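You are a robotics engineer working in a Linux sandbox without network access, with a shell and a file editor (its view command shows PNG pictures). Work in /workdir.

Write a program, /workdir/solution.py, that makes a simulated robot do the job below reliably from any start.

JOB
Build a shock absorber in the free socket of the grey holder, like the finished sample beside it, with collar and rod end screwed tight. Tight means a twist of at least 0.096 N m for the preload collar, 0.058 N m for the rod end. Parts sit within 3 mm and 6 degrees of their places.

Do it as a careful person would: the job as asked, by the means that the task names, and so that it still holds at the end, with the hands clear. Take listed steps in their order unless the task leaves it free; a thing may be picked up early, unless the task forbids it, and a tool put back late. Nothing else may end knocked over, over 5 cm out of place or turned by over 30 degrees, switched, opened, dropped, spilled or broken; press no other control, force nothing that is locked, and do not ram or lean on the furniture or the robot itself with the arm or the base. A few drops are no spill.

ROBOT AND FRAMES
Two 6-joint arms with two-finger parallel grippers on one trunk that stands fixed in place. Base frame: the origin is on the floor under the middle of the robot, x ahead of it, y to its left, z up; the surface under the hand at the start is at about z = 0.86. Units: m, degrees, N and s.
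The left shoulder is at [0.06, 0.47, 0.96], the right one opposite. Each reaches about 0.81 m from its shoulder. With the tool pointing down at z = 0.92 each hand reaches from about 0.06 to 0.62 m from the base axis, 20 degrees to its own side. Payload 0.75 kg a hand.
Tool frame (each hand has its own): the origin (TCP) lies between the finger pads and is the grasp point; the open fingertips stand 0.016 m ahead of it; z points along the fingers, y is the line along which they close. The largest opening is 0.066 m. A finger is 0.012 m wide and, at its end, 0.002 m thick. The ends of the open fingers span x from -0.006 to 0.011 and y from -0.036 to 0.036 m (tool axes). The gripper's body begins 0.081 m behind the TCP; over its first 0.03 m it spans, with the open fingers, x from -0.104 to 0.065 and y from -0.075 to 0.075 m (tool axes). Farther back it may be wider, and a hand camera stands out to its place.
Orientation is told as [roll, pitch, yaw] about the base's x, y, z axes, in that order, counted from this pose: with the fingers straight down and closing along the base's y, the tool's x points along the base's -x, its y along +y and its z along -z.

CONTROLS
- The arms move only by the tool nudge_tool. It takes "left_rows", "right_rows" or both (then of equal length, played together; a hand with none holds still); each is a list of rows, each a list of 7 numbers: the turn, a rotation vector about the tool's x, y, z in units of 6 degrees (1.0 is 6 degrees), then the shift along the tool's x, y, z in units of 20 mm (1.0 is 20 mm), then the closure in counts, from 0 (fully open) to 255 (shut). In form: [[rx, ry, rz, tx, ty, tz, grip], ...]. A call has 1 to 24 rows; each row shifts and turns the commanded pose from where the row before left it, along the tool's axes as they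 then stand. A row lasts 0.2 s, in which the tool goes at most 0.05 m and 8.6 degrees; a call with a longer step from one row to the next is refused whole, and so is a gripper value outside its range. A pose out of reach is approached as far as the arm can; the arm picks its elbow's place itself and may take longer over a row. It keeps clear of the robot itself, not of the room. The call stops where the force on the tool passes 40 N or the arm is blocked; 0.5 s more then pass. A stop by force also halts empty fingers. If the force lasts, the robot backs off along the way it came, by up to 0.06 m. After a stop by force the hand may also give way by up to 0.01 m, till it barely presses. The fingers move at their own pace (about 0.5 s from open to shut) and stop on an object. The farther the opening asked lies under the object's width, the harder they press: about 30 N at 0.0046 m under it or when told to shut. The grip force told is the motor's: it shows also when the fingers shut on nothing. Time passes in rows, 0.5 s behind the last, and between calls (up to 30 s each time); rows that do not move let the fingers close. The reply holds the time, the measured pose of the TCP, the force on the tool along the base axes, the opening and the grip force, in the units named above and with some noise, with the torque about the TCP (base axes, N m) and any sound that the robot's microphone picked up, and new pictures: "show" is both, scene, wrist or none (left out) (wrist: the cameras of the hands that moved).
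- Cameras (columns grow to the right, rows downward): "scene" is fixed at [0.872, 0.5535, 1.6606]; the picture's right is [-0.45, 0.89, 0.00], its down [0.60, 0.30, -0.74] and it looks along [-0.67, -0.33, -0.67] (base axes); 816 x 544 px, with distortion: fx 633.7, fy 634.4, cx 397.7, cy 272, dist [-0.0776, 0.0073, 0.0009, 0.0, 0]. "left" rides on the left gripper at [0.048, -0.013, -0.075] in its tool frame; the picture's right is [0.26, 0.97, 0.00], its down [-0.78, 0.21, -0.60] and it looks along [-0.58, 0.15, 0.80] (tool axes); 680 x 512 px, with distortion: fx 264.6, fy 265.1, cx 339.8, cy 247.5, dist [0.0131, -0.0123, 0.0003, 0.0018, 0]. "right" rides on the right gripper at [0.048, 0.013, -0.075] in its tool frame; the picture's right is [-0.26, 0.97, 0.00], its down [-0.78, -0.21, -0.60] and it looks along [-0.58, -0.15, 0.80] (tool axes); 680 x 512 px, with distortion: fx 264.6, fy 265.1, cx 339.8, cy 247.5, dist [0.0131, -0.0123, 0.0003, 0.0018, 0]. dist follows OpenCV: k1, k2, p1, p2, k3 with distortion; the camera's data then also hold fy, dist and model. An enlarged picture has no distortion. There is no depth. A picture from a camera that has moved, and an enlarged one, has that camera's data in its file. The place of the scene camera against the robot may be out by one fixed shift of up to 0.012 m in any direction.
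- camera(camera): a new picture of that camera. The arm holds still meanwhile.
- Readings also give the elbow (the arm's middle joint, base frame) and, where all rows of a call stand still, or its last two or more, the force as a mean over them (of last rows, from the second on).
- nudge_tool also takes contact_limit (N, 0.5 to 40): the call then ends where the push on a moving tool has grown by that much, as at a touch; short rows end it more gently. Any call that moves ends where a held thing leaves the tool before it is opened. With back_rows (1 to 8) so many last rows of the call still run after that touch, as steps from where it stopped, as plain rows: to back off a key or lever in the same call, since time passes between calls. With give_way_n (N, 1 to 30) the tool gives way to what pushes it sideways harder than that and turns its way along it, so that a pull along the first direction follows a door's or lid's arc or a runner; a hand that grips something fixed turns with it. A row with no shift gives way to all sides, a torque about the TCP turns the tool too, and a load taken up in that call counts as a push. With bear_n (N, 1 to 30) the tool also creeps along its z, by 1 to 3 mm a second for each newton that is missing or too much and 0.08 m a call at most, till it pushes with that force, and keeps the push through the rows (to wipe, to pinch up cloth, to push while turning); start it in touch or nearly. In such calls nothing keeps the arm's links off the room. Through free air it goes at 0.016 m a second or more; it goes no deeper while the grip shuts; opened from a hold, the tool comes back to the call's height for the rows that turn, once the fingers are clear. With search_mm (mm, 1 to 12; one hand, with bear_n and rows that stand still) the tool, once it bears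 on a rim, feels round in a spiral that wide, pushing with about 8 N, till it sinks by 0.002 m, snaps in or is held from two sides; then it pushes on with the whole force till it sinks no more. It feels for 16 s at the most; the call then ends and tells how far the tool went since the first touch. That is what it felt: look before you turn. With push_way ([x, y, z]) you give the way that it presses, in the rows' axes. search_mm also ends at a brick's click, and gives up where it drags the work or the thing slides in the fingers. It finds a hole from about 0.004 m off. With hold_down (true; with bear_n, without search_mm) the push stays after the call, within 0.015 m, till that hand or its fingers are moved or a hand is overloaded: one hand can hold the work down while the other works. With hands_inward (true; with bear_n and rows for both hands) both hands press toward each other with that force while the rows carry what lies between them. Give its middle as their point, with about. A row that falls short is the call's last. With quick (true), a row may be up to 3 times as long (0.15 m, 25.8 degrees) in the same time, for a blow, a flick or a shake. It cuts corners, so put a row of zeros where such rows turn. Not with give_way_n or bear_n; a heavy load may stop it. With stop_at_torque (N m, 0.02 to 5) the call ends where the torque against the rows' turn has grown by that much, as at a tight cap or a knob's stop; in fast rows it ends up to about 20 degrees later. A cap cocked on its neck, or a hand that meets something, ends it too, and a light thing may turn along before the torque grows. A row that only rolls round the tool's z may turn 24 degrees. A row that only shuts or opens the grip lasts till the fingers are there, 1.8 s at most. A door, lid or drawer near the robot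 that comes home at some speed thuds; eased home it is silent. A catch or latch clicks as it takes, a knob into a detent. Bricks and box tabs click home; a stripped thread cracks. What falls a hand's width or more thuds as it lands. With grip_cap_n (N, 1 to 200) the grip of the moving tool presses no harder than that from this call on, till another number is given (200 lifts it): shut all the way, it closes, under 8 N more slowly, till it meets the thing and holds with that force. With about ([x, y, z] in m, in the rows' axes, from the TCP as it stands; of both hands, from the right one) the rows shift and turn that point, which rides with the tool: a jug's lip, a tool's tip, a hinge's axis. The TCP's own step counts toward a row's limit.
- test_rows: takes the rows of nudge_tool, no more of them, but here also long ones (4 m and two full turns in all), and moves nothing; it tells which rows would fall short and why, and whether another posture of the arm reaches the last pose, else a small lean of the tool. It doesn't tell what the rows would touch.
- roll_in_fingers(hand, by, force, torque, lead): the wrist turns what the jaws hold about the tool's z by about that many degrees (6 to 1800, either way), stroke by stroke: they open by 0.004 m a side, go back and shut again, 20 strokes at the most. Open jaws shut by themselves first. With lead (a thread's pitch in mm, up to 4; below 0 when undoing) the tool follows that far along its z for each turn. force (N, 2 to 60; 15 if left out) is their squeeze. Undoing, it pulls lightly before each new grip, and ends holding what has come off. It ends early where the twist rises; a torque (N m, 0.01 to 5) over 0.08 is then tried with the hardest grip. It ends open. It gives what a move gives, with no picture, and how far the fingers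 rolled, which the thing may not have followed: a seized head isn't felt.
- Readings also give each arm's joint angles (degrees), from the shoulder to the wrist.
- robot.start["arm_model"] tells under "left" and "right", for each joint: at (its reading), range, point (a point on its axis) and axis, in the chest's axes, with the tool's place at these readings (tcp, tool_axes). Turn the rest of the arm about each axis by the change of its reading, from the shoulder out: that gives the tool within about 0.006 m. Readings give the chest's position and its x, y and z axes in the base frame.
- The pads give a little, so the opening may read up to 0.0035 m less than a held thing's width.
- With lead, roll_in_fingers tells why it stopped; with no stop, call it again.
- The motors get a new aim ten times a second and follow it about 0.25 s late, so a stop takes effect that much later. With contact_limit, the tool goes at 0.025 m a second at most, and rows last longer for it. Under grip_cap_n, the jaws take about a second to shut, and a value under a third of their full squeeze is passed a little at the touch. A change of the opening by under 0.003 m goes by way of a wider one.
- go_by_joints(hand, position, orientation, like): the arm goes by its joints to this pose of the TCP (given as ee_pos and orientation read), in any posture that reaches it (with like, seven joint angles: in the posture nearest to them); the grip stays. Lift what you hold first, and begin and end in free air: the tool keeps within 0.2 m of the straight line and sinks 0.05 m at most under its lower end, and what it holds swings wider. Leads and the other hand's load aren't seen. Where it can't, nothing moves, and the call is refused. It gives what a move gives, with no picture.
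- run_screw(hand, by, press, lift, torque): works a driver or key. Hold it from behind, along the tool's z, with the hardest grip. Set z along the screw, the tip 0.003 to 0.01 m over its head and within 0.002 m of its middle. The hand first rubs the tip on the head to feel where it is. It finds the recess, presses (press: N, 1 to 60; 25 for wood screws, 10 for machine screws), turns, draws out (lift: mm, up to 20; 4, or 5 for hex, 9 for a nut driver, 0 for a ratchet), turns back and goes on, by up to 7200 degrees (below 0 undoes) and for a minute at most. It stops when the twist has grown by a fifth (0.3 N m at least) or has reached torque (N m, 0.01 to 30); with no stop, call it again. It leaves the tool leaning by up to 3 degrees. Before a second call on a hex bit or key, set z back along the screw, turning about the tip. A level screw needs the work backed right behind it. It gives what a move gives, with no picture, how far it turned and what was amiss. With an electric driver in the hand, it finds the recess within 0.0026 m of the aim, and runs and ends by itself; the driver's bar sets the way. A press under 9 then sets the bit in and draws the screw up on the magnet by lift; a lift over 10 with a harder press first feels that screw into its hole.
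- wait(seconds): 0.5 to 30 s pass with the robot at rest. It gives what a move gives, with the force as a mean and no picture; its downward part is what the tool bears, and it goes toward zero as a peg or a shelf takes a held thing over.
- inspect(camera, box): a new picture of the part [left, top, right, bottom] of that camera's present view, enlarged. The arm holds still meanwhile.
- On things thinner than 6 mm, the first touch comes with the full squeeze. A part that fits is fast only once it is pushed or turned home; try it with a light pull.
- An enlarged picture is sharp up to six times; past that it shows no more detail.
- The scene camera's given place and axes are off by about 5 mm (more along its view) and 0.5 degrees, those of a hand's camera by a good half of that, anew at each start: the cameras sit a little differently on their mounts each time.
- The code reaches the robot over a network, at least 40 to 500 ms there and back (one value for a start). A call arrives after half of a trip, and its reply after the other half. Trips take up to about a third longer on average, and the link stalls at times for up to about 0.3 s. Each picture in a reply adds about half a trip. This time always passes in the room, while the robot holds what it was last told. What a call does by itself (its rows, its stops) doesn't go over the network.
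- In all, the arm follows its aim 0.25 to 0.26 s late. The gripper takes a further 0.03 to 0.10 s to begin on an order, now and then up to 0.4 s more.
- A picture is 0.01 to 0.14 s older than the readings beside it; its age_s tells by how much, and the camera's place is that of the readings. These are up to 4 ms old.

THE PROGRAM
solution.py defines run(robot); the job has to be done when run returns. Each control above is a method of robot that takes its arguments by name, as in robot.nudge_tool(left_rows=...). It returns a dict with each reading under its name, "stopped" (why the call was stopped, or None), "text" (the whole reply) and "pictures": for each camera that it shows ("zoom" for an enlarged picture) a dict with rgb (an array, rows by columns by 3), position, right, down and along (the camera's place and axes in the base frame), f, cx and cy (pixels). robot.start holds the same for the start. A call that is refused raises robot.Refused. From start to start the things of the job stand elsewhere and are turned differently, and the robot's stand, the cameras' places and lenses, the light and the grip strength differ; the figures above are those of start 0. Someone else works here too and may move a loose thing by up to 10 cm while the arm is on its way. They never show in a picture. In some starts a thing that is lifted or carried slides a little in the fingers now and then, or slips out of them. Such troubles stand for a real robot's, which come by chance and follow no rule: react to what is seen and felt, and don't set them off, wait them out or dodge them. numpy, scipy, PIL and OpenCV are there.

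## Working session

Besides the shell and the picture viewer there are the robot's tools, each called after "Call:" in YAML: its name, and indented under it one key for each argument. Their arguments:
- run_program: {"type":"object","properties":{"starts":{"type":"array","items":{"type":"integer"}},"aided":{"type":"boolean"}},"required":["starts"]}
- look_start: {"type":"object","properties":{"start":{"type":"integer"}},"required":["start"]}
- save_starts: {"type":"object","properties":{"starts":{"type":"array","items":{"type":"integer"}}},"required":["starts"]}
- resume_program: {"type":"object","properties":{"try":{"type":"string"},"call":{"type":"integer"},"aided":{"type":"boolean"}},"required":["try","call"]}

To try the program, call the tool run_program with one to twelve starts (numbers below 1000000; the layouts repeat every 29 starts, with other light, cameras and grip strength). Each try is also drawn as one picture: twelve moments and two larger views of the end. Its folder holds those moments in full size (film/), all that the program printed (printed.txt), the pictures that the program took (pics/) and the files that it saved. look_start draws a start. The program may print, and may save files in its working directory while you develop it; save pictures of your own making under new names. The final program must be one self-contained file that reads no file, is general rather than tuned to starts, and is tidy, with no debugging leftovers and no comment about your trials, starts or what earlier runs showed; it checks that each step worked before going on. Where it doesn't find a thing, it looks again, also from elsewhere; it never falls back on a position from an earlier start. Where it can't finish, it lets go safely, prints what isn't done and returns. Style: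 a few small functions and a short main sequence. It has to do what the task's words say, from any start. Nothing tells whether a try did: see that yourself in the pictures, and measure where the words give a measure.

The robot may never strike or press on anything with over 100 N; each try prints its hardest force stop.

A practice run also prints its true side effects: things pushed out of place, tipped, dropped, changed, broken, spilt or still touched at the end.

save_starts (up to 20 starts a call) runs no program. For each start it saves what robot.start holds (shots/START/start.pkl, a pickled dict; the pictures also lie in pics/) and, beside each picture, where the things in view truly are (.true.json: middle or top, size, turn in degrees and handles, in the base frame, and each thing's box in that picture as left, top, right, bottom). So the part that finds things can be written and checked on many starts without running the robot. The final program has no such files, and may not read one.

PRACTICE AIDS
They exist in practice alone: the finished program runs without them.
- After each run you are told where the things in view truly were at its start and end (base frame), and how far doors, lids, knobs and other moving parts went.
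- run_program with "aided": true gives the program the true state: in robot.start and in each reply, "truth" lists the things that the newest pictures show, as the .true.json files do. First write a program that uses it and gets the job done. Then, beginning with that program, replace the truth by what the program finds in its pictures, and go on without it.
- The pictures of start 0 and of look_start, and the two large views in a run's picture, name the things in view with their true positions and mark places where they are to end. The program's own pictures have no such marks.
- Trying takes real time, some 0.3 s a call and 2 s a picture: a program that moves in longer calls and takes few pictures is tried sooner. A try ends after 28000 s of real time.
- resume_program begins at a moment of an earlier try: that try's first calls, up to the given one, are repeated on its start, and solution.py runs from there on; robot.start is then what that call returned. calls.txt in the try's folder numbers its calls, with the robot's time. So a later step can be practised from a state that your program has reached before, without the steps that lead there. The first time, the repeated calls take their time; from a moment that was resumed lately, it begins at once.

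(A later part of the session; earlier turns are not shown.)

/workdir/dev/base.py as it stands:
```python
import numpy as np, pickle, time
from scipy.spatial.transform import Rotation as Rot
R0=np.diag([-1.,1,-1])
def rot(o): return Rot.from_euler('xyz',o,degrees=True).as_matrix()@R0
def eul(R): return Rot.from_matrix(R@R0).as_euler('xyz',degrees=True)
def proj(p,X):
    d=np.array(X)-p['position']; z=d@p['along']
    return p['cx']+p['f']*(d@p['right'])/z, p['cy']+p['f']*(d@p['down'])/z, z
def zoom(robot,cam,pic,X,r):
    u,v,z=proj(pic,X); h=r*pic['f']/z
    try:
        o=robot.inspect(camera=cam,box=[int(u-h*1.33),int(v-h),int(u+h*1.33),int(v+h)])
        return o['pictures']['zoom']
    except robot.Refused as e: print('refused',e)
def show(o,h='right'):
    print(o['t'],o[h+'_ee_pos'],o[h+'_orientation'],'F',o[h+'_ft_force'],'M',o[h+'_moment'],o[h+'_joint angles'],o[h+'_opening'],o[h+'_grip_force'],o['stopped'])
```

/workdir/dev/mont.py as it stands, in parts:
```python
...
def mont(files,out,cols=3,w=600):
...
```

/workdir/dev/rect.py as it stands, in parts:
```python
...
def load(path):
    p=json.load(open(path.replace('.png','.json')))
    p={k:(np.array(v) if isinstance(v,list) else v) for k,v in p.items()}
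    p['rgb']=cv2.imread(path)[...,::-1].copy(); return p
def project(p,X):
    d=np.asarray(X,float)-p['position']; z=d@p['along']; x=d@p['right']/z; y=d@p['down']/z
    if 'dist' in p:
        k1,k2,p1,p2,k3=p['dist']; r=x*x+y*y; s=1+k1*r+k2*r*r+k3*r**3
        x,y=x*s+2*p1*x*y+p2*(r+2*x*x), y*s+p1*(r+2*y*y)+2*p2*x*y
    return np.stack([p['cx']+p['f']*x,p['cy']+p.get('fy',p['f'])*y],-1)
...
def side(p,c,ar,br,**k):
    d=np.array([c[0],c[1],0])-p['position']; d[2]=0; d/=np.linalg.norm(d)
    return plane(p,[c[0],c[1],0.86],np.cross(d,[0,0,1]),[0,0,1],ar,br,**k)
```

View /workdir/view/m.png

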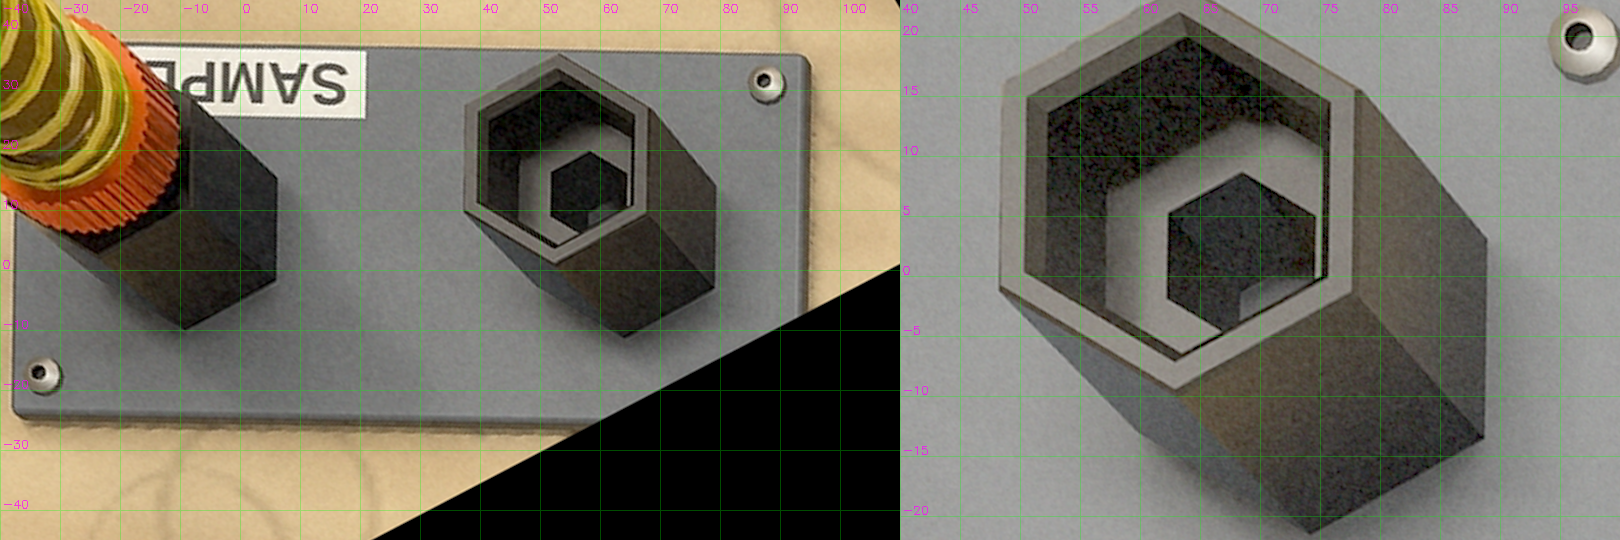

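View /workdir/view/m2.png

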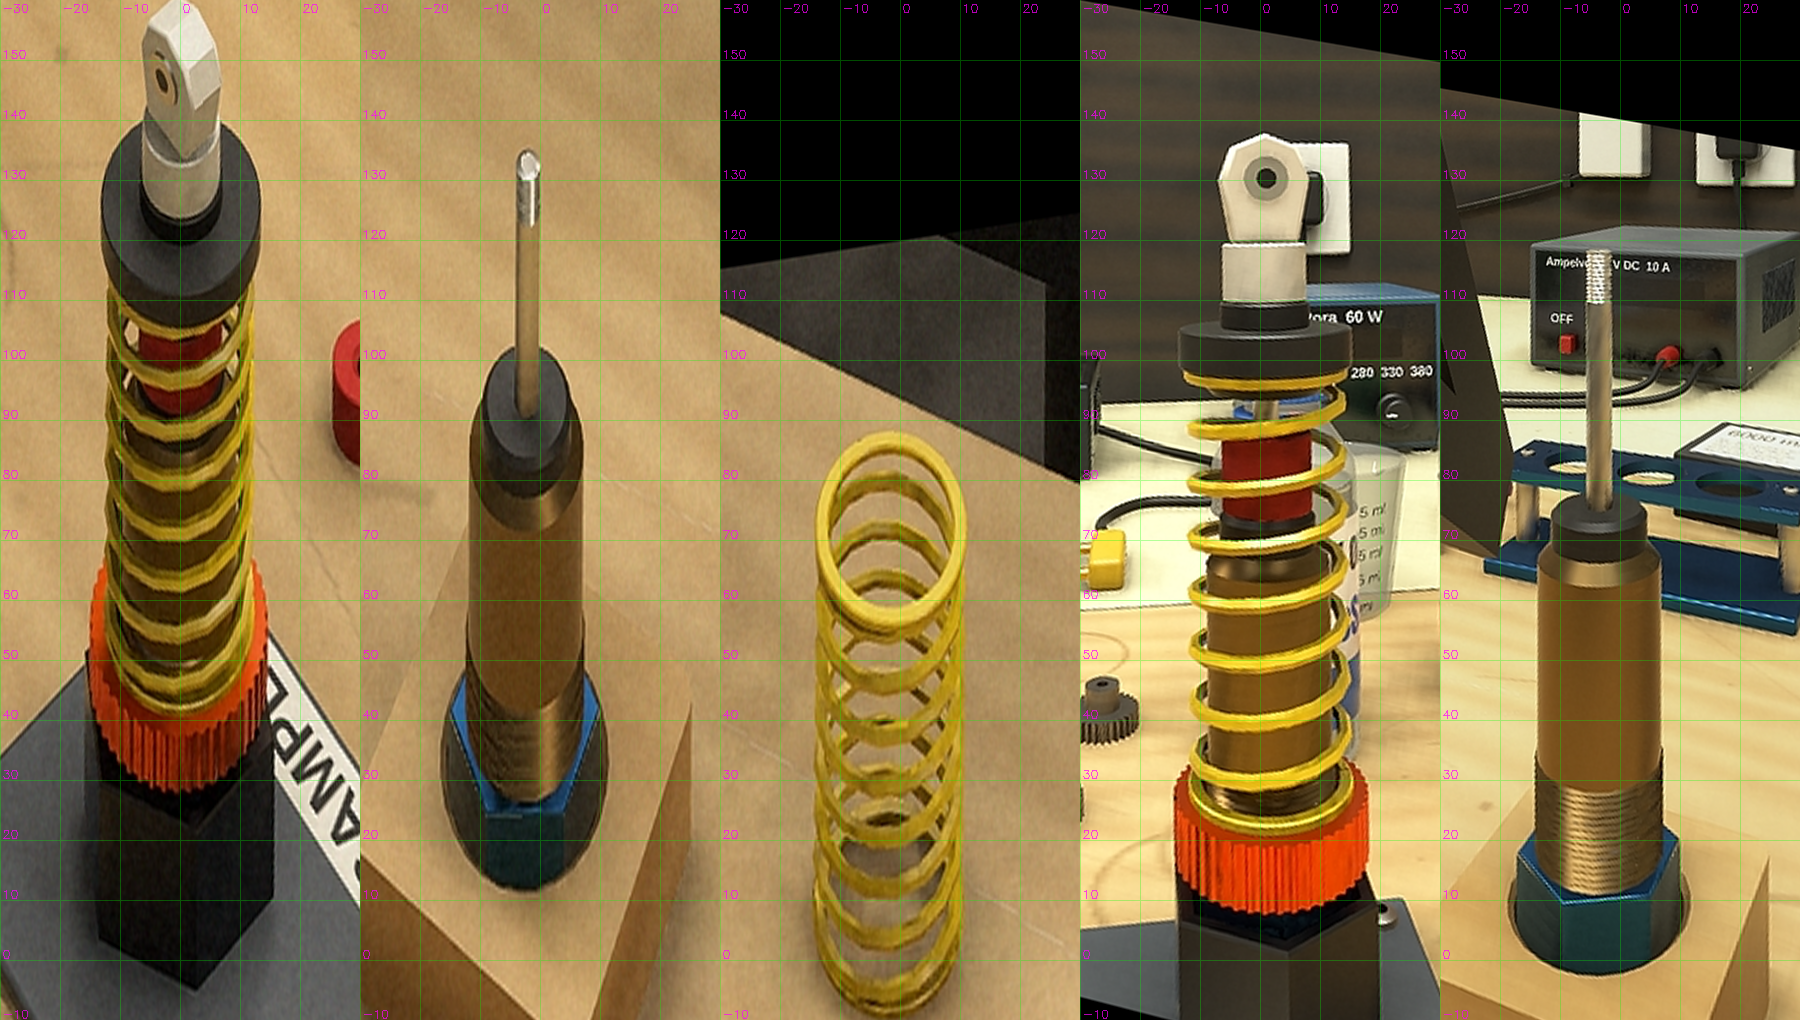

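```bash
cd /workdir; cat > dev/fitlib.py <<'E'
import numpy as np, cv2
from scipy.spatial.transform import Rotation as Rot
from scipy.optimize import least_squares
from rect import load
MM=1e-3
def pose(R=np.eye(3),p=(0,0,0)):
    T=np.eye(4); T[:3,:3]=R; T[:3,3]=p; return T
def apply(T,P): return P@T[:3,:3].T+T[:3,3]
def twist(x): return pose(Rot.from_rotvec(x[:3]).as_matrix(),x[3:6])
inv=np.linalg.inv
def campose(p):
    R=np.column_stack([p['right'],p['down'],p['along']]); u,_,v=np.linalg.svd(R); return pose(u@v,p['position'])
def pix(p,P):
    x,y=P[...,0]/P[...,2],P[...,1]/P[...,2]
    if 'dist' in p:
        k1,k2,p1,p2,k3=p['dist']; r=np.minimum(x*x+y*y,4); s=1+k1*r+k2*r*r+k3*r**3
        x,y=x*s+2*p1*x*y+p2*(r+2*x*x), y*s+p1*(r+2*y*y)+2*p2*x*y
    return np.stack([p['cx']+p['f']*x,p['cy']+p.get('fy',p['f'])*y],-1)
# solid: (kind, x, y, z0, z1, a, b) kind: 'round' (r0,r1), 'hex' (half flats), 'box' (half x, half y), 'ring' / 'hexring' (no volume)
def corners(k,a,b):
    if k=='box': return np.array([[a,b],[-a,b],[-a,-b],[a,-b]]),)*1 if False else None
E
cat > dev/fitlib.py <<'E'
import numpy as np, cv2
from scipy.spatial.transform import Rotation as Rot
from scipy.optimize import least_squares
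from rect import load
MM=1e-3
def pose(R=np.eye(3),p=(0,0,0)):
    T=np.eye(4); T[:3,:3]=R; T[:3,3]=p; return T
def apply(T,P): return P@T[:3,:3].T+T[:3,3]
def twist(x): return pose(Rot.from_rotvec(x[:3]).as_matrix(),x[3:6])
inv=np.linalg.inv
def campose(p):
    R=np.column_stack([p['right'],p['down'],p['along']]); u,_,v=np.linalg.svd(R); return pose(u@v,p['position'])
def pix(p,P):
    x,y=P[...,0]/P[...,2],P[...,1]/P[...,2]
    if 'dist' in p:
        k1,k2,p1,p2,k3=p['dist']; r=np.minimum(x*x+y*y,4); s=1+k1*r+k2*r*r+k3*r**3
        x,y=x*s+2*p1*x*y+p2*(r+2*x*x), y*s+p1*(r+2*y*y)+2*p2*x*y
    return np.stack([p['cx']+p['f']*x,p['cy']+p.get('fy',p['f'])*y],-1)
# solid: (kind, x, y, z0, z1, a, b, flags); round: radii at z0, z1; hex: half flats; box: half sizes; flags: which edges b,t,s; h = no volume
def line(a,b,n):
    t=(np.arange(n)[:,None]+.5)/n; return a+(b-a)*t, np.repeat([b-a],n,0)
def edges(s,eye,n):
    k,x,y,z0,z1,a,b,fl=s; out=[]
    c=np.array([x,y,0.])
    if k=='round':
        t=np.arange(4*n)*np.pi/2/n; u=np.stack([np.cos(t),np.sin(t),0*t],1); v=np.stack([-np.sin(t),np.cos(t),0*t],1)
        if 'b' in fl: out.append((c+a*u+[0,0,z0],v))
        if 't' in fl: out.append((c+b*u+[0,0,z1],v))
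        if 's' in fl:
            e=eye-c; r=a+(b-a)*(e[2]-z0)/(z1-z0); w=np.arccos(np.clip(r/np.hypot(e[0],e[1]),-1,1))
            for sg in (1,-1):
                t=np.arctan2(e[1],e[0])+sg*w; u=np.array([np.cos(t),np.sin(t),0])
                out.append(line(c+a*u+[0,0,z0],c+b*u+[0,0,z1],n))
    else:
        if k=='hex':
            t=np.arange(6)*np.pi/3; u=np.stack([np.cos(t),np.sin(t),0*t],1)/np.cos(np.pi/6); lo,hi=c+a*u+[0,0,z0],c+b*u+[0,0,z1]
        else:
            u=np.array([[a,b,0],[-a,b,0],[-a,-b,0],[a,-b,0]]); lo,hi=c+u+[0,0,z0],c+u+[0,0,z1]
        m=n if k=='hex' else 3*n
        for i in range(len(u)):
            if 'b' in fl: out.append(line(lo[i-1],lo[i],m))
            if 't' in fl: out.append(line(hi[i-1],hi[i],m))
            if 's' in fl: out.append(line(lo[i],hi[i],n))
    return out
def inside(s,P,m=0.08):
    k,x,y,z0,z1,a,b,fl=s
    X,Y,Z=np.abs(P[...,0]-x),np.abs(P[...,1]-y),P[...,2]
    ok=(Z>z0+m)&(Z<z1-m)
    if 'h' in fl or z1<=z0: return ok&False
    if k=='box': return ok&(X<a-m)&(Y<b-m)
    r=a+(b-a)*(Z-z0)/(z1-z0)-m
    return ok&((np.hypot(X,Y) if k=='round' else np.maximum(Y,X*.8660254+Y*.5))<r)
def outline(model,eye,n=12,vis=None):
    eye=eye/MM
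    E=[e for s in model for e in edges(s,eye,n)]
    P=np.vstack([e[0] for e in E]); D=np.vstack([e[1] for e in E]); D=D/np.linalg.norm(D,axis=1)[:,None]
    if vis is None:
        d=eye-P; d/=np.linalg.norm(d,axis=1)[:,None]
        Q=P[:,None]+d[:,None]*np.r_[np.geomspace(.3,8,12),np.arange(10,110,2.5)][None,:,None]
        vis=~np.any([inside(s,Q).any(1) for s in model],0)
    return P[vis]*MM,D[vis],vis
def project(p,T,P,D):
    C=apply(T,P); uv=pix(p,C); t=pix(p,C+1e-4*D@T[:3,:3].T)-uv; t/=np.linalg.norm(t,axis=1)[:,None]+1e-12
    h,w=p['rgb'].shape[:2]
    ok=(C[:,2]>.02)&(uv[:,0]>3)&(uv[:,0]<w-4)&(uv[:,1]>3)&(uv[:,1]<h-4)
    return uv,t[:,::-1]*[1,-1],ok
def search(p,uv,n,reach):
    if 'img' not in p: p['img']=cv2.GaussianBlur(p['rgb'].astype(np.float32),(0,0),.8)
    s=np.arange(-int(reach*2)-3,int(reach*2)+4)*.5
    t=n[:,::-1]*[1,-1]; prof=0
    for w in (-3,-1.5,0,1.5,3):
        q=(uv[:,None]+n[:,None]*s[None,:,None]+t[:,None]*w).astype(np.float32)
        prof=prof+cv2.remap(p['img'],q[...,0],q[...,1],cv2.INTER_CUBIC,borderMode=cv2.BORDER_REPLICATE)/5
    g=np.linalg.norm(prof[:,2:]-prof[:,:-2],axis=2); s=s[2:-2]
    a,b,c=g[:,:-2],g[:,1:-1],g[:,2:]
    sc=np.where((b>=a)&(b>c)&(b>2.5),np.sqrt(b)*np.exp(-(s/reach)**2),0)
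    j=sc.argmax(1); i=np.arange(len(j)); a,b,c=a[i,j],b[i,j],c[i,j]
    off=s[j]+.25*(a-c)/np.minimum(a-2*b+c,-1e-6)
    return off,np.where(sc[i,j]>0,np.minimum(b/12,1),0)
def coarse(p,T,model,reach,turns=(0,),scales=(1,),step=2):
    P,D,_=outline(model,inv(T)[:3,3],8); uv,n,ok=project(p,T,P,D); uv,n=uv[ok],n[ok]
    im=cv2.GaussianBlur(cv2.resize(np.sqrt(p['rgb'].astype(np.float32))*16,None,fx=1/step,fy=1/step,interpolation=cv2.INTER_AREA),(0,0),1)
    gx,gy=cv2.Sobel(im,-1,1,0)/8,cv2.Sobel(im,-1,0,1)/8; R=int(reach/step); pad=R+60
    maps=[]
    for k in range(12):
        a=k*np.pi/12; g=np.linalg.norm(gx*np.cos(a)+gy*np.sin(a),axis=2); h=np.linalg.norm(-gx*np.sin(a)+gy*np.cos(a),axis=2)
        m=np.maximum(g-1.5*h,0); maps.append(np.pad(cv2.GaussianBlur((m/(m+4)).astype(np.float32),(0,0),1),pad))
    c=uv.mean(0); best=(-1,)
    for a in np.radians(turns):
        M=np.array([[np.cos(a),-np.sin(a)],[np.sin(a),np.cos(a)]]); k=np.round((np.arctan2(n[:,1],n[:,0])+a)/np.pi*12).astype(int)%12
        for s in scales:
            q=c+s*(uv-c)@M.T; qi=np.round((q+.5)/step-.5).astype(int)+pad
            S=sum(maps[kk][y-R:y+R+1,x-R:x+R+1] for (x,y),kk in zip(qi,k))/len(k)
            j=np.unravel_index(S.argmax(),S.shape)
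            if S[j]>best[0]: best=(S[j],q+(np.array(j[::-1])-R)*step)
    Pk=P[ok]; mid=pose(p=apply(T,Pk).mean(0))
    f=lambda x: np.r_[(pix(p,apply(mid@twist(x)@inv(mid)@T,Pk))-best[1]).ravel()/30,x[:3]*3]
    x=least_squares(f,np.zeros(6)).x
    return mid@twist(x)@inv(mid)@T,best[0]
def refine(p,T,model,reaches=(10,6,4,2.5,2,1.5),sig=(.1,.02)):
    T0=T
    for reach in reaches:
        P,D,_=outline(model,inv(T)[:3,3]); uv,n,ok=project(p,T,P,D); P,uv,n=P[ok],uv[ok],n[ok]
        off,w=search(p,uv,n,reach); q=uv+n*off[:,None]
        f=lambda x: np.r_[((pix(p,apply(T@twist(x),P))-q)*n).sum(1)*w,x[:3]/sig[0]*reach/5,x[3:]/sig[1]*reach/5]
        r=least_squares(f,np.zeros(6),loss='cauchy',f_scale=reach/4,x_scale=[.01]*3+[.001]*3); T=T@twist(r.x)
    e=np.abs(r.fun[:-6])/np.maximum(w,1e-6)
    return T,np.mean((w>.3)&(e<.8))
def draw(p,T,model,im=None,col=(0,255,0),k=1):
    if im is None: im=cv2.resize(p['rgb'][...,::-1].copy(),None,fx=k,fy=k,interpolation=cv2.INTER_CUBIC)
    P,D,_=outline(model,inv(T)[:3,3]); uv,n,ok=project(p,T,P,D)
    for u in uv[ok]: cv2.circle(im,tuple(np.round(((u+.5)*k-.5)*16).astype(int)),14,col,-1,cv2.LINE_AA,4)
    return im
E
cat > dev/geo.py <<'E'
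G=dict(pl_x=31,pl_y=66,pl_z=4,gap=70,so_r=15,so_z=29,so_in=12.7,sx=25,sy=60,s_r=3,
 hex_r=11,hex_z=31,th_r=9.8,th_z=48,tu_r=9.5,tu_z=80,co_r=7.6,co_z=83,ca_r=7.5,ca_z=87.5,ch_r=6.5,ch_z=88.5,sh_r=2,sh_z=126,
 col_r=15,col_z0=31,col_z1=40,cup_r=13.5,cup_z0=105,cup_z1=112,hub_r=6.7,hub_z=117,end_r=6.5,end_z=126,st_r=7,st_z=100.5,bx=-50,by=90,bz=-2)
def body(g,x=0,y=0,dz=0,top=True):
    m=[('hex',x,y,19+dz,g['hex_z']+dz,g['hex_r'],g['hex_r'],'t'),('round',x,y,g['hex_z']+dz,g['th_z']+dz,g['th_r'],g['th_r'],'st'),
       ('round',x,y,g['th_z']+dz,g['tu_z']+dz,g['tu_r'],g['tu_r'],'st'),('round',x,y,g['tu_z']+dz,g['co_z']+dz,g['tu_r'],g['co_r'],'t'),
       ('round',x,y,g['co_z']+dz,g['ca_z']+dz,g['ca_r'],g['ca_r'],'st'),('round',x,y,g['ca_z']+dz,g['ch_z']+dz,g['ca_r'],g['ch_r'],'t'),
       ('round',x,y,g['ch_z']+dz,g['sh_z']+dz-8,g['sh_r'],g['sh_r'],'s'),('round',x,y,g['sh_z']+dz-8,g['sh_z']+dz,g['sh_r'],g['sh_r'],'t')]
    return m
def holder(g):
    y=-g['gap']
    m=[('box',0,y/2,0,g['pl_z'],g['pl_x'],g['pl_y'],'t'),('hex',0,0,g['pl_z'],g['so_z'],g['so_r'],g['so_r'],'bts'),('hex',0,0,g['so_z'],g['so_z'],g['so_in'],g['so_in'],'th'),
       ('hex',0,y,g['pl_z'],g['so_z'],g['so_r'],g['so_r'],'bs')]
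    m+=[('round',sx*g['sx'],y/2+sy*g['sy'],g['pl_z'],g['pl_z']+1.5,g['s_r'],1.5,'b') for sx in(1,-1) for sy in (1,-1)]
    m+=[('round',0,y,g['col_z0'],g['col_z1'],g['col_r'],g['col_r'],'bts'),('round',0,y,g['col_z1'],g['tu_z'],g['tu_r'],g['tu_r'],'s'),('round',0,y,g['col_z1'],g['cup_z0'],9,9,''),
        ('round',0,y,g['cup_z0'],g['cup_z1'],g['cup_r'],g['cup_r'],'bts'),('round',0,y,g['cup_z1'],g['hub_z'],g['hub_r'],g['hub_r'],'st'),('round',0,y,g['hub_z'],g['end_z'],g['end_r'],g['end_r'],'st'),
        ('box',0,y,g['end_z'],144,4,6.5,'')]
    return m
def scene(g): return holder(g)+body(g,g['bx'],g['by'],g['bz'])
E
cat > dev/t2.py <<'E'
from fitlib import *; from geo import *; from mont import mont
import pickle
W=pose(p=[0.475,-0.132,0.86]); ims=[]; out={}
for f in ['004_start1/pics/001','004_start1/pics/002','004_start1/pics/003','004_start1/pics/009','004_start1/pics/010','004_start1/pics/011','006_start1/pics/010','006_start1/pics/020','006_start1/pics/022']:
    p=load('runs/'+f+'_zoom.png'); T=inv(campose(p))@W; m=scene(G)
    T,s=coarse(p,T,m,130,turns=(-6,-4,-2,0,2,4,6),scales=(.88,.91,.94,.97,1,1.03,1.06,1.09))
    T,q=refine(p,T,m); print(f,s,q); ims.append(draw(p,T,m)); out[f]=T
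pickle.dump(out,open('dev/T.pkl','wb'))
mont(ims,'view/m.png',3,660)
E
time python3 dev/t2.py
```

```text
004_start1/pics/001 0.5553473 0.47642679900744417
004_start1/pics/002 0.51879007 0.5821287779237845
004_start1/pics/003 0.49795565 0.4829059829059829
004_start1/pics/009 0.43511045 0.45331325301204817
004_start1/pics/010 0.4800643 0.5515394912985274
004_start1/pics/011 0.42984822 0.4034090909090909
006_start1/pics/010 0.3251549 0.4876543209876543
006_start1/pics/020 0.44329065 0.5310136157337367
006_start1/pics/022 0.52424407 0.4330357142857143
real	0m5.151s
user	0m4.990s
sys	0m0.192s
```

View /workdir/view/m.png

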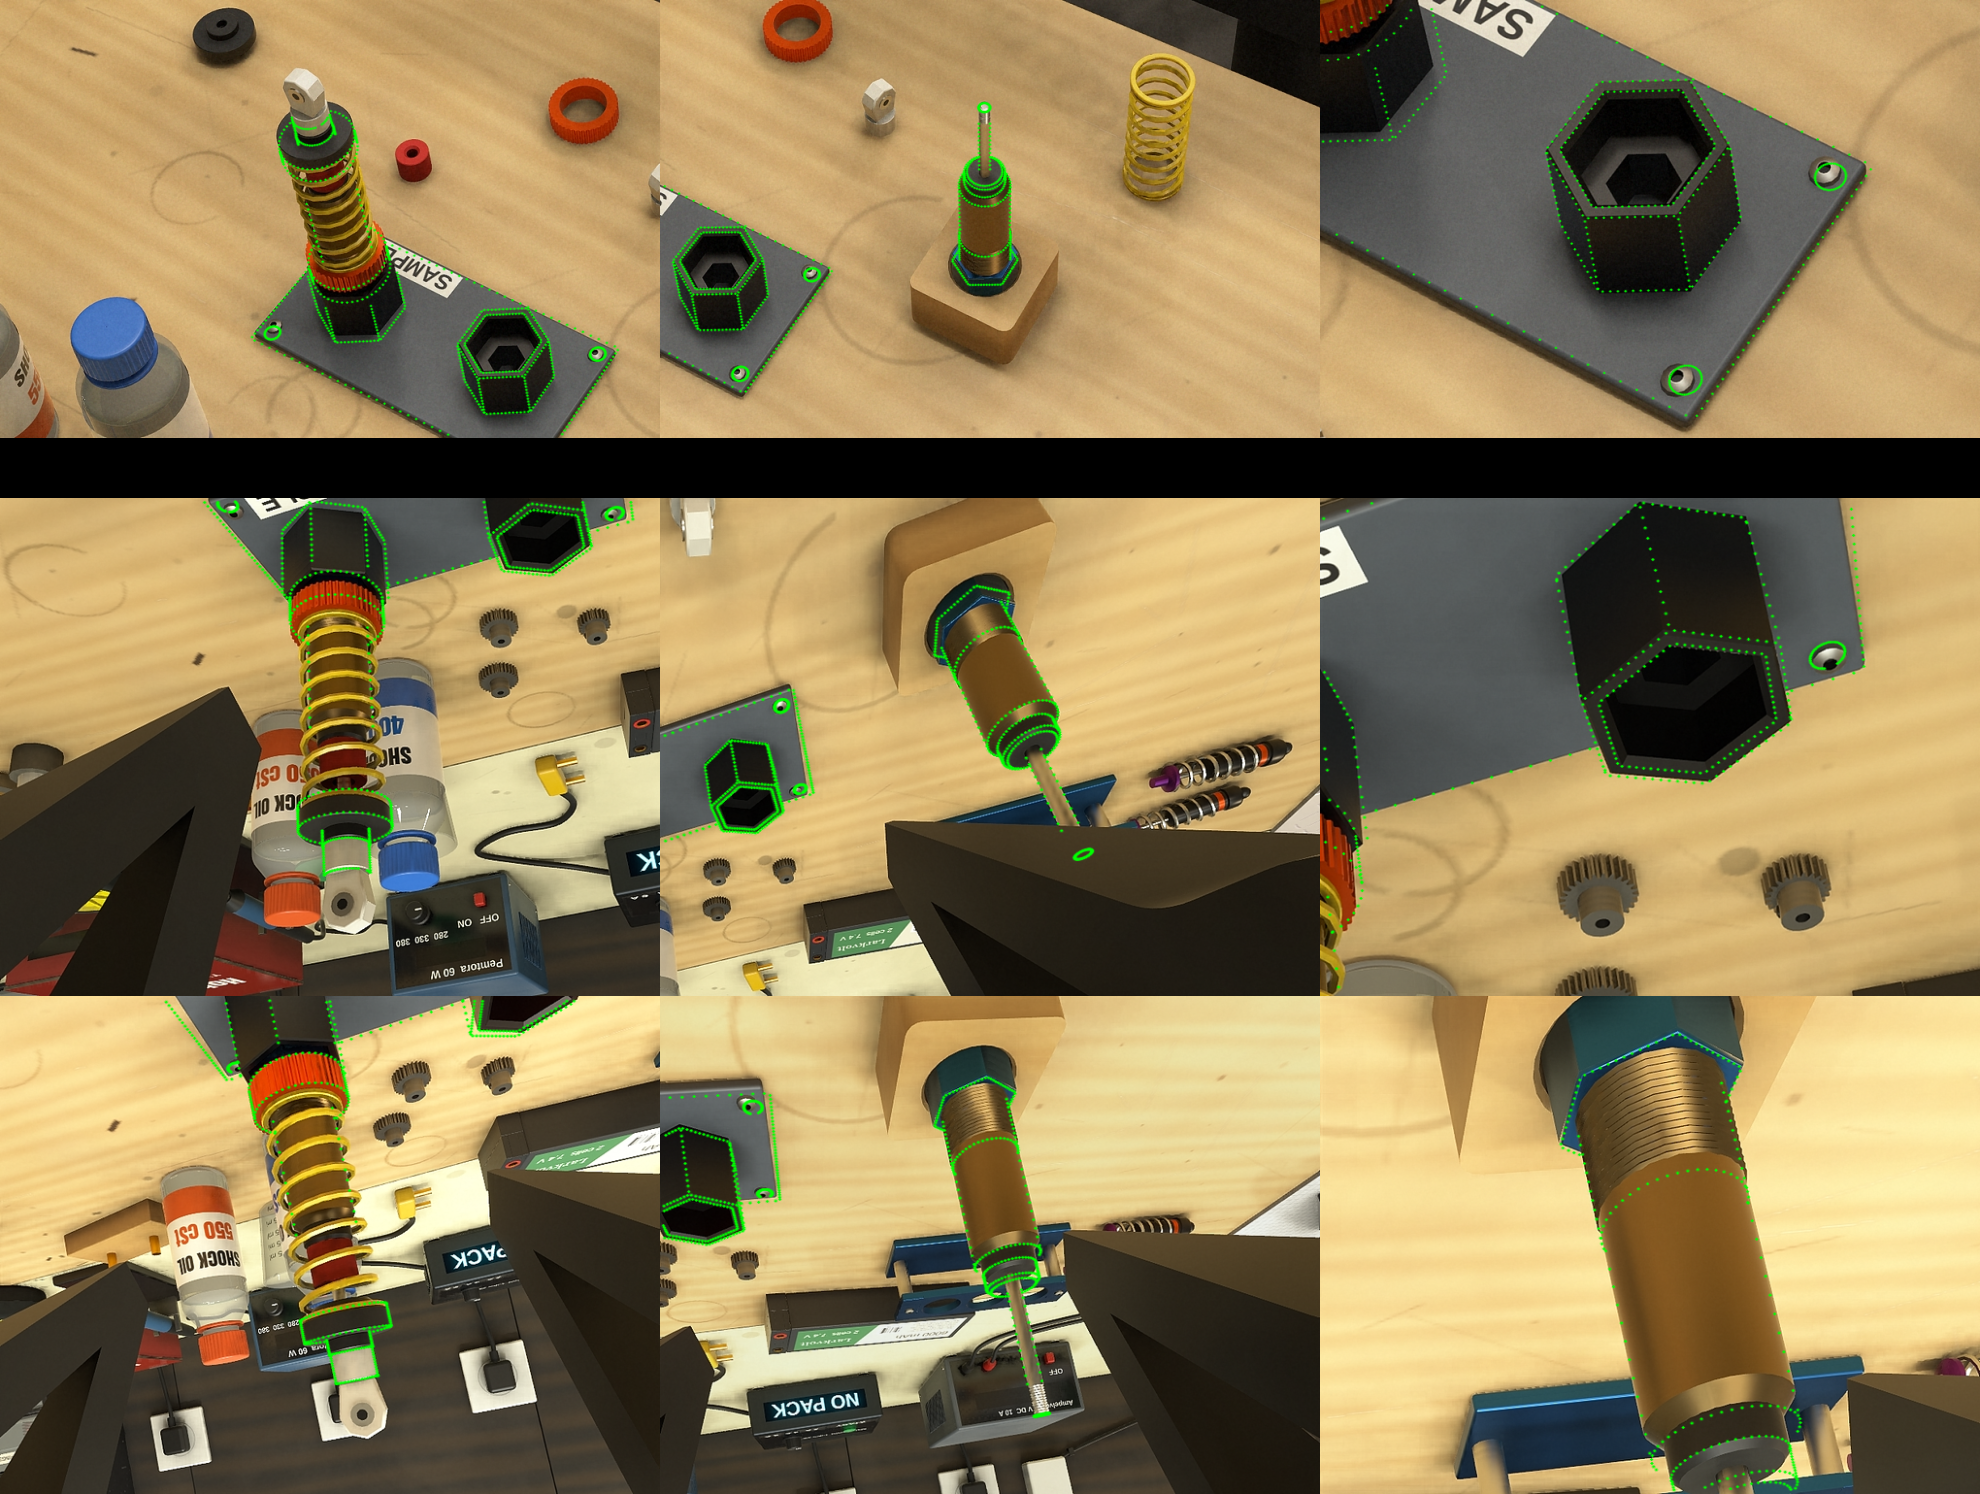

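```bash
cd /workdir; cat > dev/ba.py <<'E'
from fitlib import *
def ba(views,G,free,reaches,prior=1.0,fixed_sig={}):
    """views: list of [pic,T,modelfn]"""
    G=dict(G)
    for reach in reaches:
        nv=len(views); H=np.zeros((len(free)+6*nv,)*2); data=[]
        for k,(p,T,fn) in enumerate(views):
            eye=inv(T)[:3,3]; m=fn(G); P,D,vis=outline(m,eye); uv,n,ok=project(p,T,P,D)
            rr=reach*p.get('k',1)
            off,w=search(p,uv[ok],n[ok],rr); J=np.zeros((ok.sum(),H.shape[0]))
            for i,name in enumerate(free):
                g=dict(G); g[name]+=.01; P2=outline(fn(g),eye,vis=vis)[0]
                J[:,i]=((pix(p,apply(T,P2))-uv)*n).sum(1)[ok]/.01
            for i in range(6):
                x=np.zeros(6); x[i]=1e-6
                J[:,len(free)+6*k+i]=((pix(p,apply(T@twist(x),P))-uv)*n).sum(1)[ok]/1e-6
            data.append((J,off,w,np.full(len(w),rr/4)))
        J,off,w,sc=[np.concatenate(a) for a in zip(*data)]
        pr=np.r_[[1/fixed_sig.get(n,prior)**2 for n in free],np.tile([1/.05**2]*3+[1/.01**2]*3,nv)]
        x=np.zeros(J.shape[1])
        for it in range(8):
            W=w**2/(1+((J@x-off)/sc)**2)
            A=J.T@(J*W[:,None])+np.diag(pr); x=np.linalg.solve(A,J.T@(W*off))
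        for i,name in enumerate(free): G[name]+=x[i]
        for k,v in enumerate(views): v[1]=v[1]@twist(x[len(free)+6*k:][:6])
    sd=np.sqrt(np.diag(np.linalg.inv(A)))
    print('inl',np.mean(np.abs(J@x-off)[w>.3]<.8),' '.join(f'{n}={G[n]:.2f}({sd[i]:.2f})' for i,n in enumerate(free)))
    return G
E
cat > dev/t3.py <<'E'
from fitlib import *; from geo import *; from mont import mont; from ba import ba
import pickle,rect
W=pose(p=[0.475,-0.132,0.86]); out=pickle.load(open('dev/T.pkl','rb'))
G.update(pl_x=31,sx=25,gap=72,th_z=47,tu_z=78,co_z=81,ca_z=85,ch_z=86,col_z0=31,sh_z=126)
for a,b in [('011','010'),('012','010'),('013','010'),('021','020')]: out['006_start1/pics/'+a]=out['006_start1/pics/'+b]
views=[[load('runs/'+f+'_zoom.png'),T,scene] for f,T in out.items()]
free=[k for k in G if k not in('bz','sh_z','st_r','st_z')]
G=ba(views,G,free,[14,14,10,10,8,8,6,6,4,4,3,3,2,2,1.5,1.5],prior=.5)
pickle.dump((G,{f:v[1] for f,v in zip(out,views)}),open('dev/T2.pkl','wb'))
mont([draw(p,T,scene(G)) for p,T,_ in views[:12]],'view/m.png',4,500)
ims=[]
for f,(p,T,_) in zip(out,views):
    C=W@inv(T); print(f,np.round((C[:3,3]-p['position'])*1e3,1),np.round(Rot.from_matrix(C[:3,:3]@campose(p)[:3,:3].T).as_rotvec(degrees=True),2))
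    p['position']=C[:3,3]; p['right'],p['down'],p['along']=C[:3,:3].T
    if f[:3]=='006' and f[-3:] in('010','011','012'): ims.append(rect.side(p,[0.475,-0.132-G['gap']*MM],(-22,22),(10,150),ppm=8,grid=5,gamma=.7))
    if f[:3]=='006' and f[-3:] in('021','022'): ims.append(rect.side(p,[0.475+G['bx']*MM,-0.132+G['by']*MM],(-22,22),(10,150),ppm=8,grid=5,gamma=.7))
cv2.imwrite('view/m2.png',np.hstack(ims))
E
time python3 dev/t3.py
```

```text
inl 0.803118201595359 pl_x=31.17(0.06) pl_y=66.29(0.13) pl_z=2.24(0.21) gap=73.95(0.14) so_r=15.10(0.03) so_z=28.74(0.17) so_in=12.79(0.03) sx=26.00(0.06) sy=60.89(0.12) s_r=2.09(0.02) hex_r=11.02(0.04) hex_z=32.75(0.18) th_r=10.18(0.03) th_z=47.72(0.15) tu_r=9.82(0.02) tu_z=77.80(0.10) co_r=7.63(0.07) co_z=80.32(0.11) ca_r=7.69(0.02) ca_z=84.99(0.09) ch_r=7.68(0.03) ch_z=84.98(0.09) sh_r=2.07(0.02) col_r=15.38(0.04) col_z0=33.27(0.18) col_z1=42.63(0.17) cup_r=13.81(0.04) cup_z0=109.18(0.15) cup_z1=115.21(0.15) hub_r=6.96(0.04) hub_z=119.95(0.15) end_r=6.70(0.03) end_z=128.96(0.16) bx=-51.69(0.15) by=90.18(0.18)
004_start1/pics/001 [ 6.7 11.3 10. ] [0.28 0.06 0.85]
004_start1/pics/002 [ 4.4  9.7 12.2] [ 0.45 -0.14  0.89]
004_start1/pics/003 [ 5.1 10.9 12.3] [ 0.33 -0.14  0.81]
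004_start1/pics/009 [3.6 1.4 2.9] [-0.59 -1.43 -2.55]
004_start1/pics/010 [3.5 0.1 2.8] [-0.27 -1.48 -2.45]
004_start1/pics/011 [3.7 2.7 2.2] [-0.69 -1.54 -2.86]
006_start1/pics/010 [6.4 1.3 5.6] [ 0.58 -1.33 -1.92]
006_start1/pics/020 [2.8 3.2 3.7] [ 0.31 -0.78 -1.57]
006_start1/pics/022 [1.9 6.7 3.9] [ 0.28 -0.65 -2.94]
006_start1/pics/011 [7.3 6.4 6.9] [ 0.81 -0.85 -3.79]
006_start1/pics/012 [6.7 1.3 4.8] [ 0.58 -1.42 -1.93]
006_start1/pics/013 [-3.4 10.3  8.5] [-1.51 -2.18 -3.68]
006_start1/pics/021 [ 7.   1.9 10.4] [-0.79  1.7  -0.51]
real	0m16.293s
user	0m18.293s
sys	0m0.184s
```

View /workdir/view/m2.png

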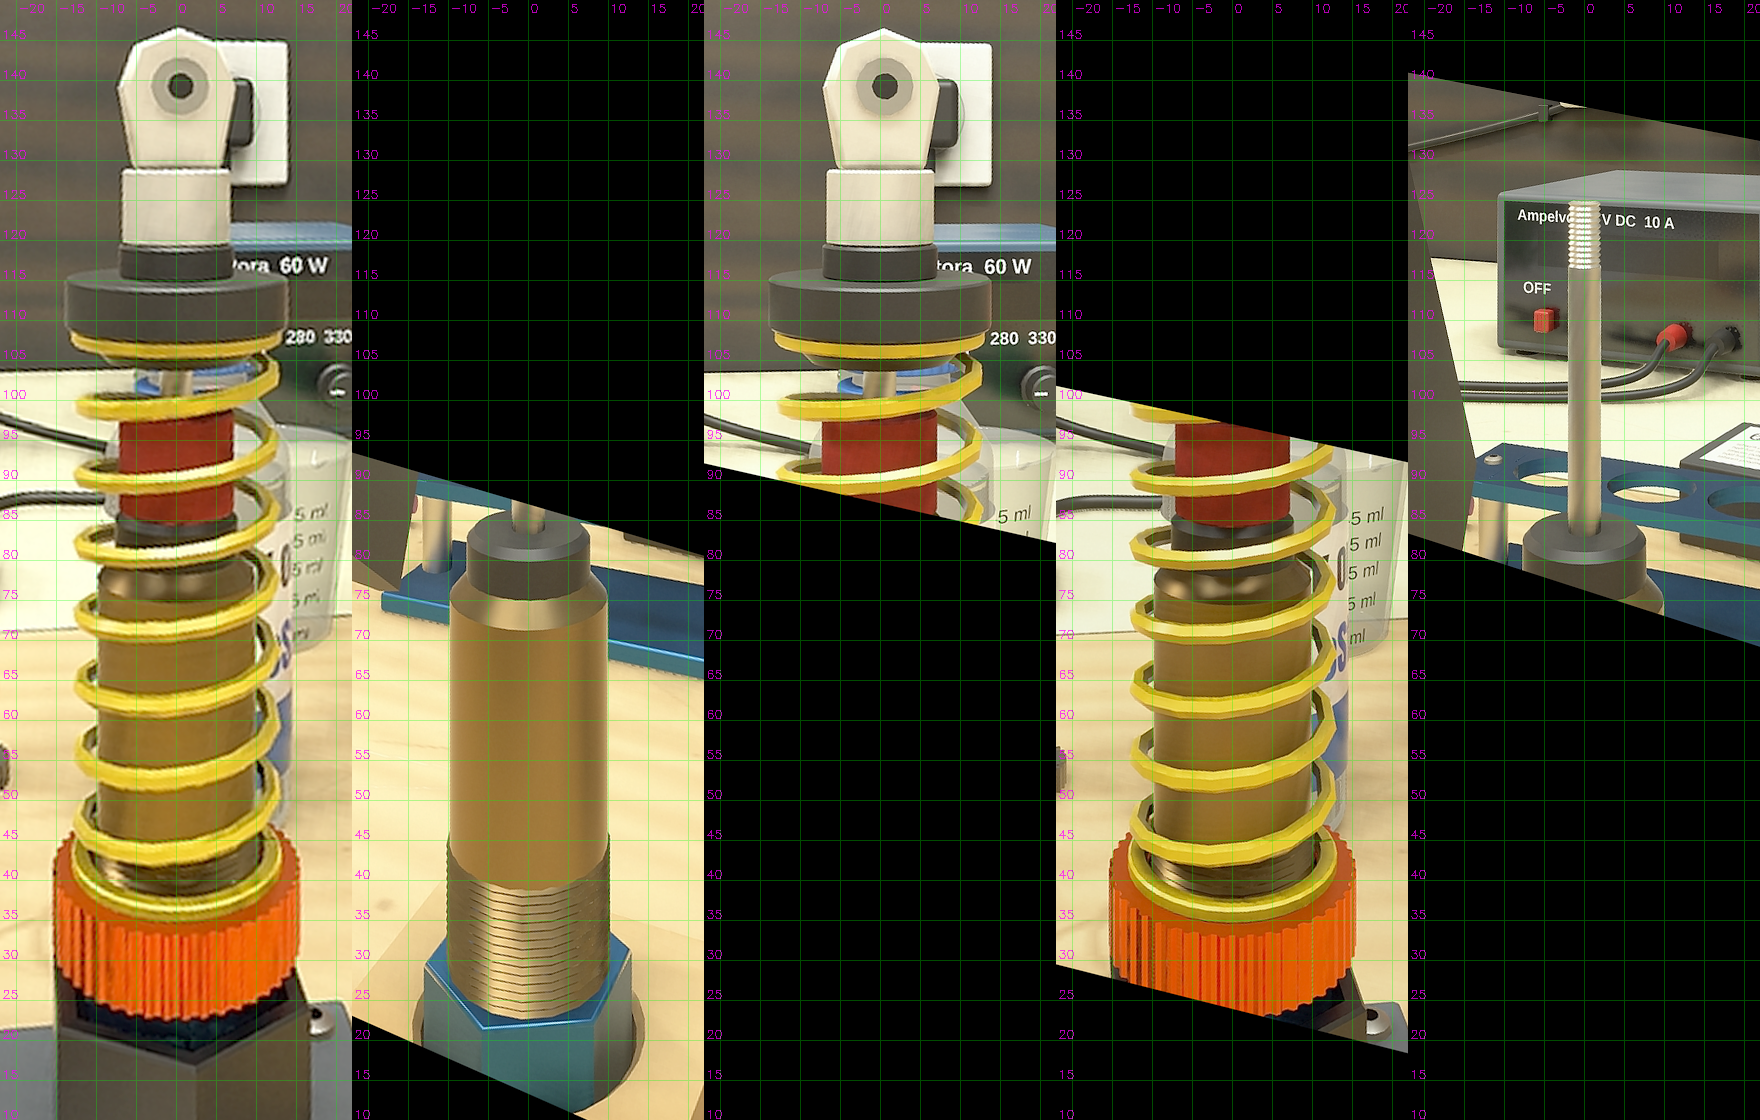

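```bash
cd /workdir; cat >> dev/base.py <<'E'
def pose(R=np.eye(3),p=(0,0,0)):
    T=np.eye(4); T[:3,:3]=R; T[:3,3]=p; return T
inv=np.linalg.inv
def read(o,h): return pose(rot(o[h+'_orientation']),o[h+'_ee_pos'])
class Kin:
    def __init__(s,start,h):
        m=start['arm_model'][h]; k=[0,1,3,4,5,6]; s.k=k
        s.at=np.radians(m['at'])[k]; s.pt=np.array(m['point'])[k]+start['chest position']; s.ax=np.array(m['axis'])[k]; s.ax/=np.linalg.norm(s.ax,axis=1)[:,None]
        u,_,v=np.linalg.svd(np.array(m['tool_axes']).T); s.T0=pose(u@v,np.array(m['tcp'])+start['chest position'])
    def fk(s,q,jac=False):
        T=np.eye(4); J=[]
        for a,p,d in zip(s.ax,s.pt,q-s.at):
            J.append((T[:3,:3]@a,T[:3,:3]@p+T[:3,3])); R=Rot.from_rotvec(a*d).as_matrix(); T=T@pose(R,p-R@p)
        T=T@s.T0
        return (T,np.array([np.r_[a,np.cross(a,T[:3,3]-p)] for a,p in J]).T) if jac else T
    def ik(s,T,q):
        for i in range(30):
            F,J=s.fk(q,True); e=np.r_[Rot.from_matrix(T[:3,:3]@F[:3,:3].T).as_rotvec(),T[:3,3]-F[:3,3]]
            d=np.linalg.solve(J.T@J+1e-6*np.eye(6),J.T@e); q=q+d*min(1,.3/np.abs(d).max())
            if np.abs(d).max()<1e-7: break
        return q
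def row(A,B,g):
    D=inv(A)@B; return [*(Rot.from_matrix(D[:3,:3]).as_rotvec(degrees=True)/6),*(D[:3,3]/.02),g]
E
cat > dev/t4.py <<'E'
from base import *
import re,ast
s=pickle.load(open('shots/1/start.pkl','rb')); K=Kin(s,'right')
for l in list(open('runs/006_start1/printed.txt'))[:40:4]:
    v=re.findall(r'\[[^\]]*\]',l)
    if len(v)==5:
        p,o,F,M,q=[np.array(ast.literal_eval(a)) for a in v]; T=K.fk(np.radians(q)[K.k]); print(np.round((T[:3,3]-p)*1e3,1),np.round(eul(T[:3,:3])-o,2))
E
python3 dev/t4.py
cat dev/base.py > solution.py; cat >> solution.py <<'E'
def run(robot):
    s=robot.start; K=Kin(s,'right'); log=[]; t0=time.time()
    robot.go_by_joints(hand='right',position=[0.33,-0.16,1.05],orientation=[0,-45,0])
    o=robot.go_by_joints(hand='left',position=[0.30,-0.02,1.07],orientation=[0,-54,-80]); show(o,'left')
    p=robot.camera(camera='left')['pictures']['left']
    zoom(robot,'left',p,[0.30,-0.16,1.09],0.11)
    zoom(robot,'left',p,[0.32,-0.15,1.06],0.04)
    robot.go_by_joints(hand='left',position=[0.25,0.25,1.1],orientation=[0,0,0])
    robot.go_by_joints(hand='right',position=[0.30,-0.30,0.98],orientation=[0,10,0])
    for g in (0,100,180,255):
        o=robot.nudge_tool(right_rows=[[0]*6+[g]],show='none'); show(o)
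        robot.inspect(camera='right',box=[190,90,490,316])
    o=robot.camera(camera='right')
    robot.nudge_tool(right_rows=[[0]*7],show='none')
    pos=[0.45,-0.132,1.0]; ori=[0,-45,0]
    o=robot.go_by_joints(hand='right',position=[0.35,-0.132,1.05],orientation=ori)
    o=robot.go_by_joints(hand='right',position=pos,orientation=ori); show(o)
    C=pose(rot(ori),pos); q0=K.ik(C,np.radians(o['right_joint angles'])[K.k]); rng=np.random.default_rng(0)
    def play(qs,tag,pic=False):
        nonlocal C; rows=[]
        for q in qs:
            B=K.fk(q); rows.append(row(C,B,0)); C=B
        o=robot.nudge_tool(right_rows=rows,show='none')
        z=robot.inspect(camera='right',box=[140,0,540,300])['pictures']['zoom'] if pic else None
        log.append((tag,np.array(qs),{k:v for k,v in o.items() if k!='pictures'},z))
    A=np.radians([1,1,1,2,2,2])
    for rep in range(2):
        for sg in (1,-1): play([q0+sg*A*(1-t) for t in (0,0,.25,.5,.75,1,1)],f'dir{sg}',True)
    for rep in range(6):
        play([q0+A*rng.uniform(-1,1,6)]*2,'rand')
        play([q0+A*a for a in (1,-.85,.7,-.6,.5,-.42,.35,-.28,.2,-.1,0,0)],'dither',rep<4)
    for rep in range(6):
        play([q0+A*rng.uniform(-1,1,6)]*2,'rand')
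        play([q0+A*(1-t) for t in (0,0,.25,.5,.75,1,1)],'dir1')
    for rep in range(6):
        play([q0+A*rng.uniform(-1,1,6)]*2,'rand')
        play([q0+A*(1-t) for t in (0,0,1,1)],'step')
    for rep in range(4):
        play([q0+A*rng.uniform(-1,1,6)]*2,'rand')
        play([q0+A*(1-t) for t in np.r_[0,np.linspace(0,1,16),1]],'slow')
    pickle.dump((q0,log),open('log.pkl','wb'))
    print('real',time.time()-t0)
E
```

```text
[-0.2 -0.3  0.2] [-0.01 -0.    0.03]
[ 0.1 -0.4 -0. ] [-0.05 -0.02 -0.  ]
[ 0.2 -0.   0.5] [ 0.11 -0.05 -0.13]
[-0.1  0.1 -0.2] [0.06 0.   0.05]
[ 0.2 -0.  -0.2] [ 0.02  0.03 -0.03]
[ 0.4 -0.3  0.1] [ 0.01 -0.06 -0.12]
[-0.3  0.   0.1] [0.05 0.02 0.01]
[-0.3 -0.  -0.2] [-0.    0.03 -0.04]
[ 0.1 -0.6  0.1] [-0.02  0.06 -0.1 ]
```

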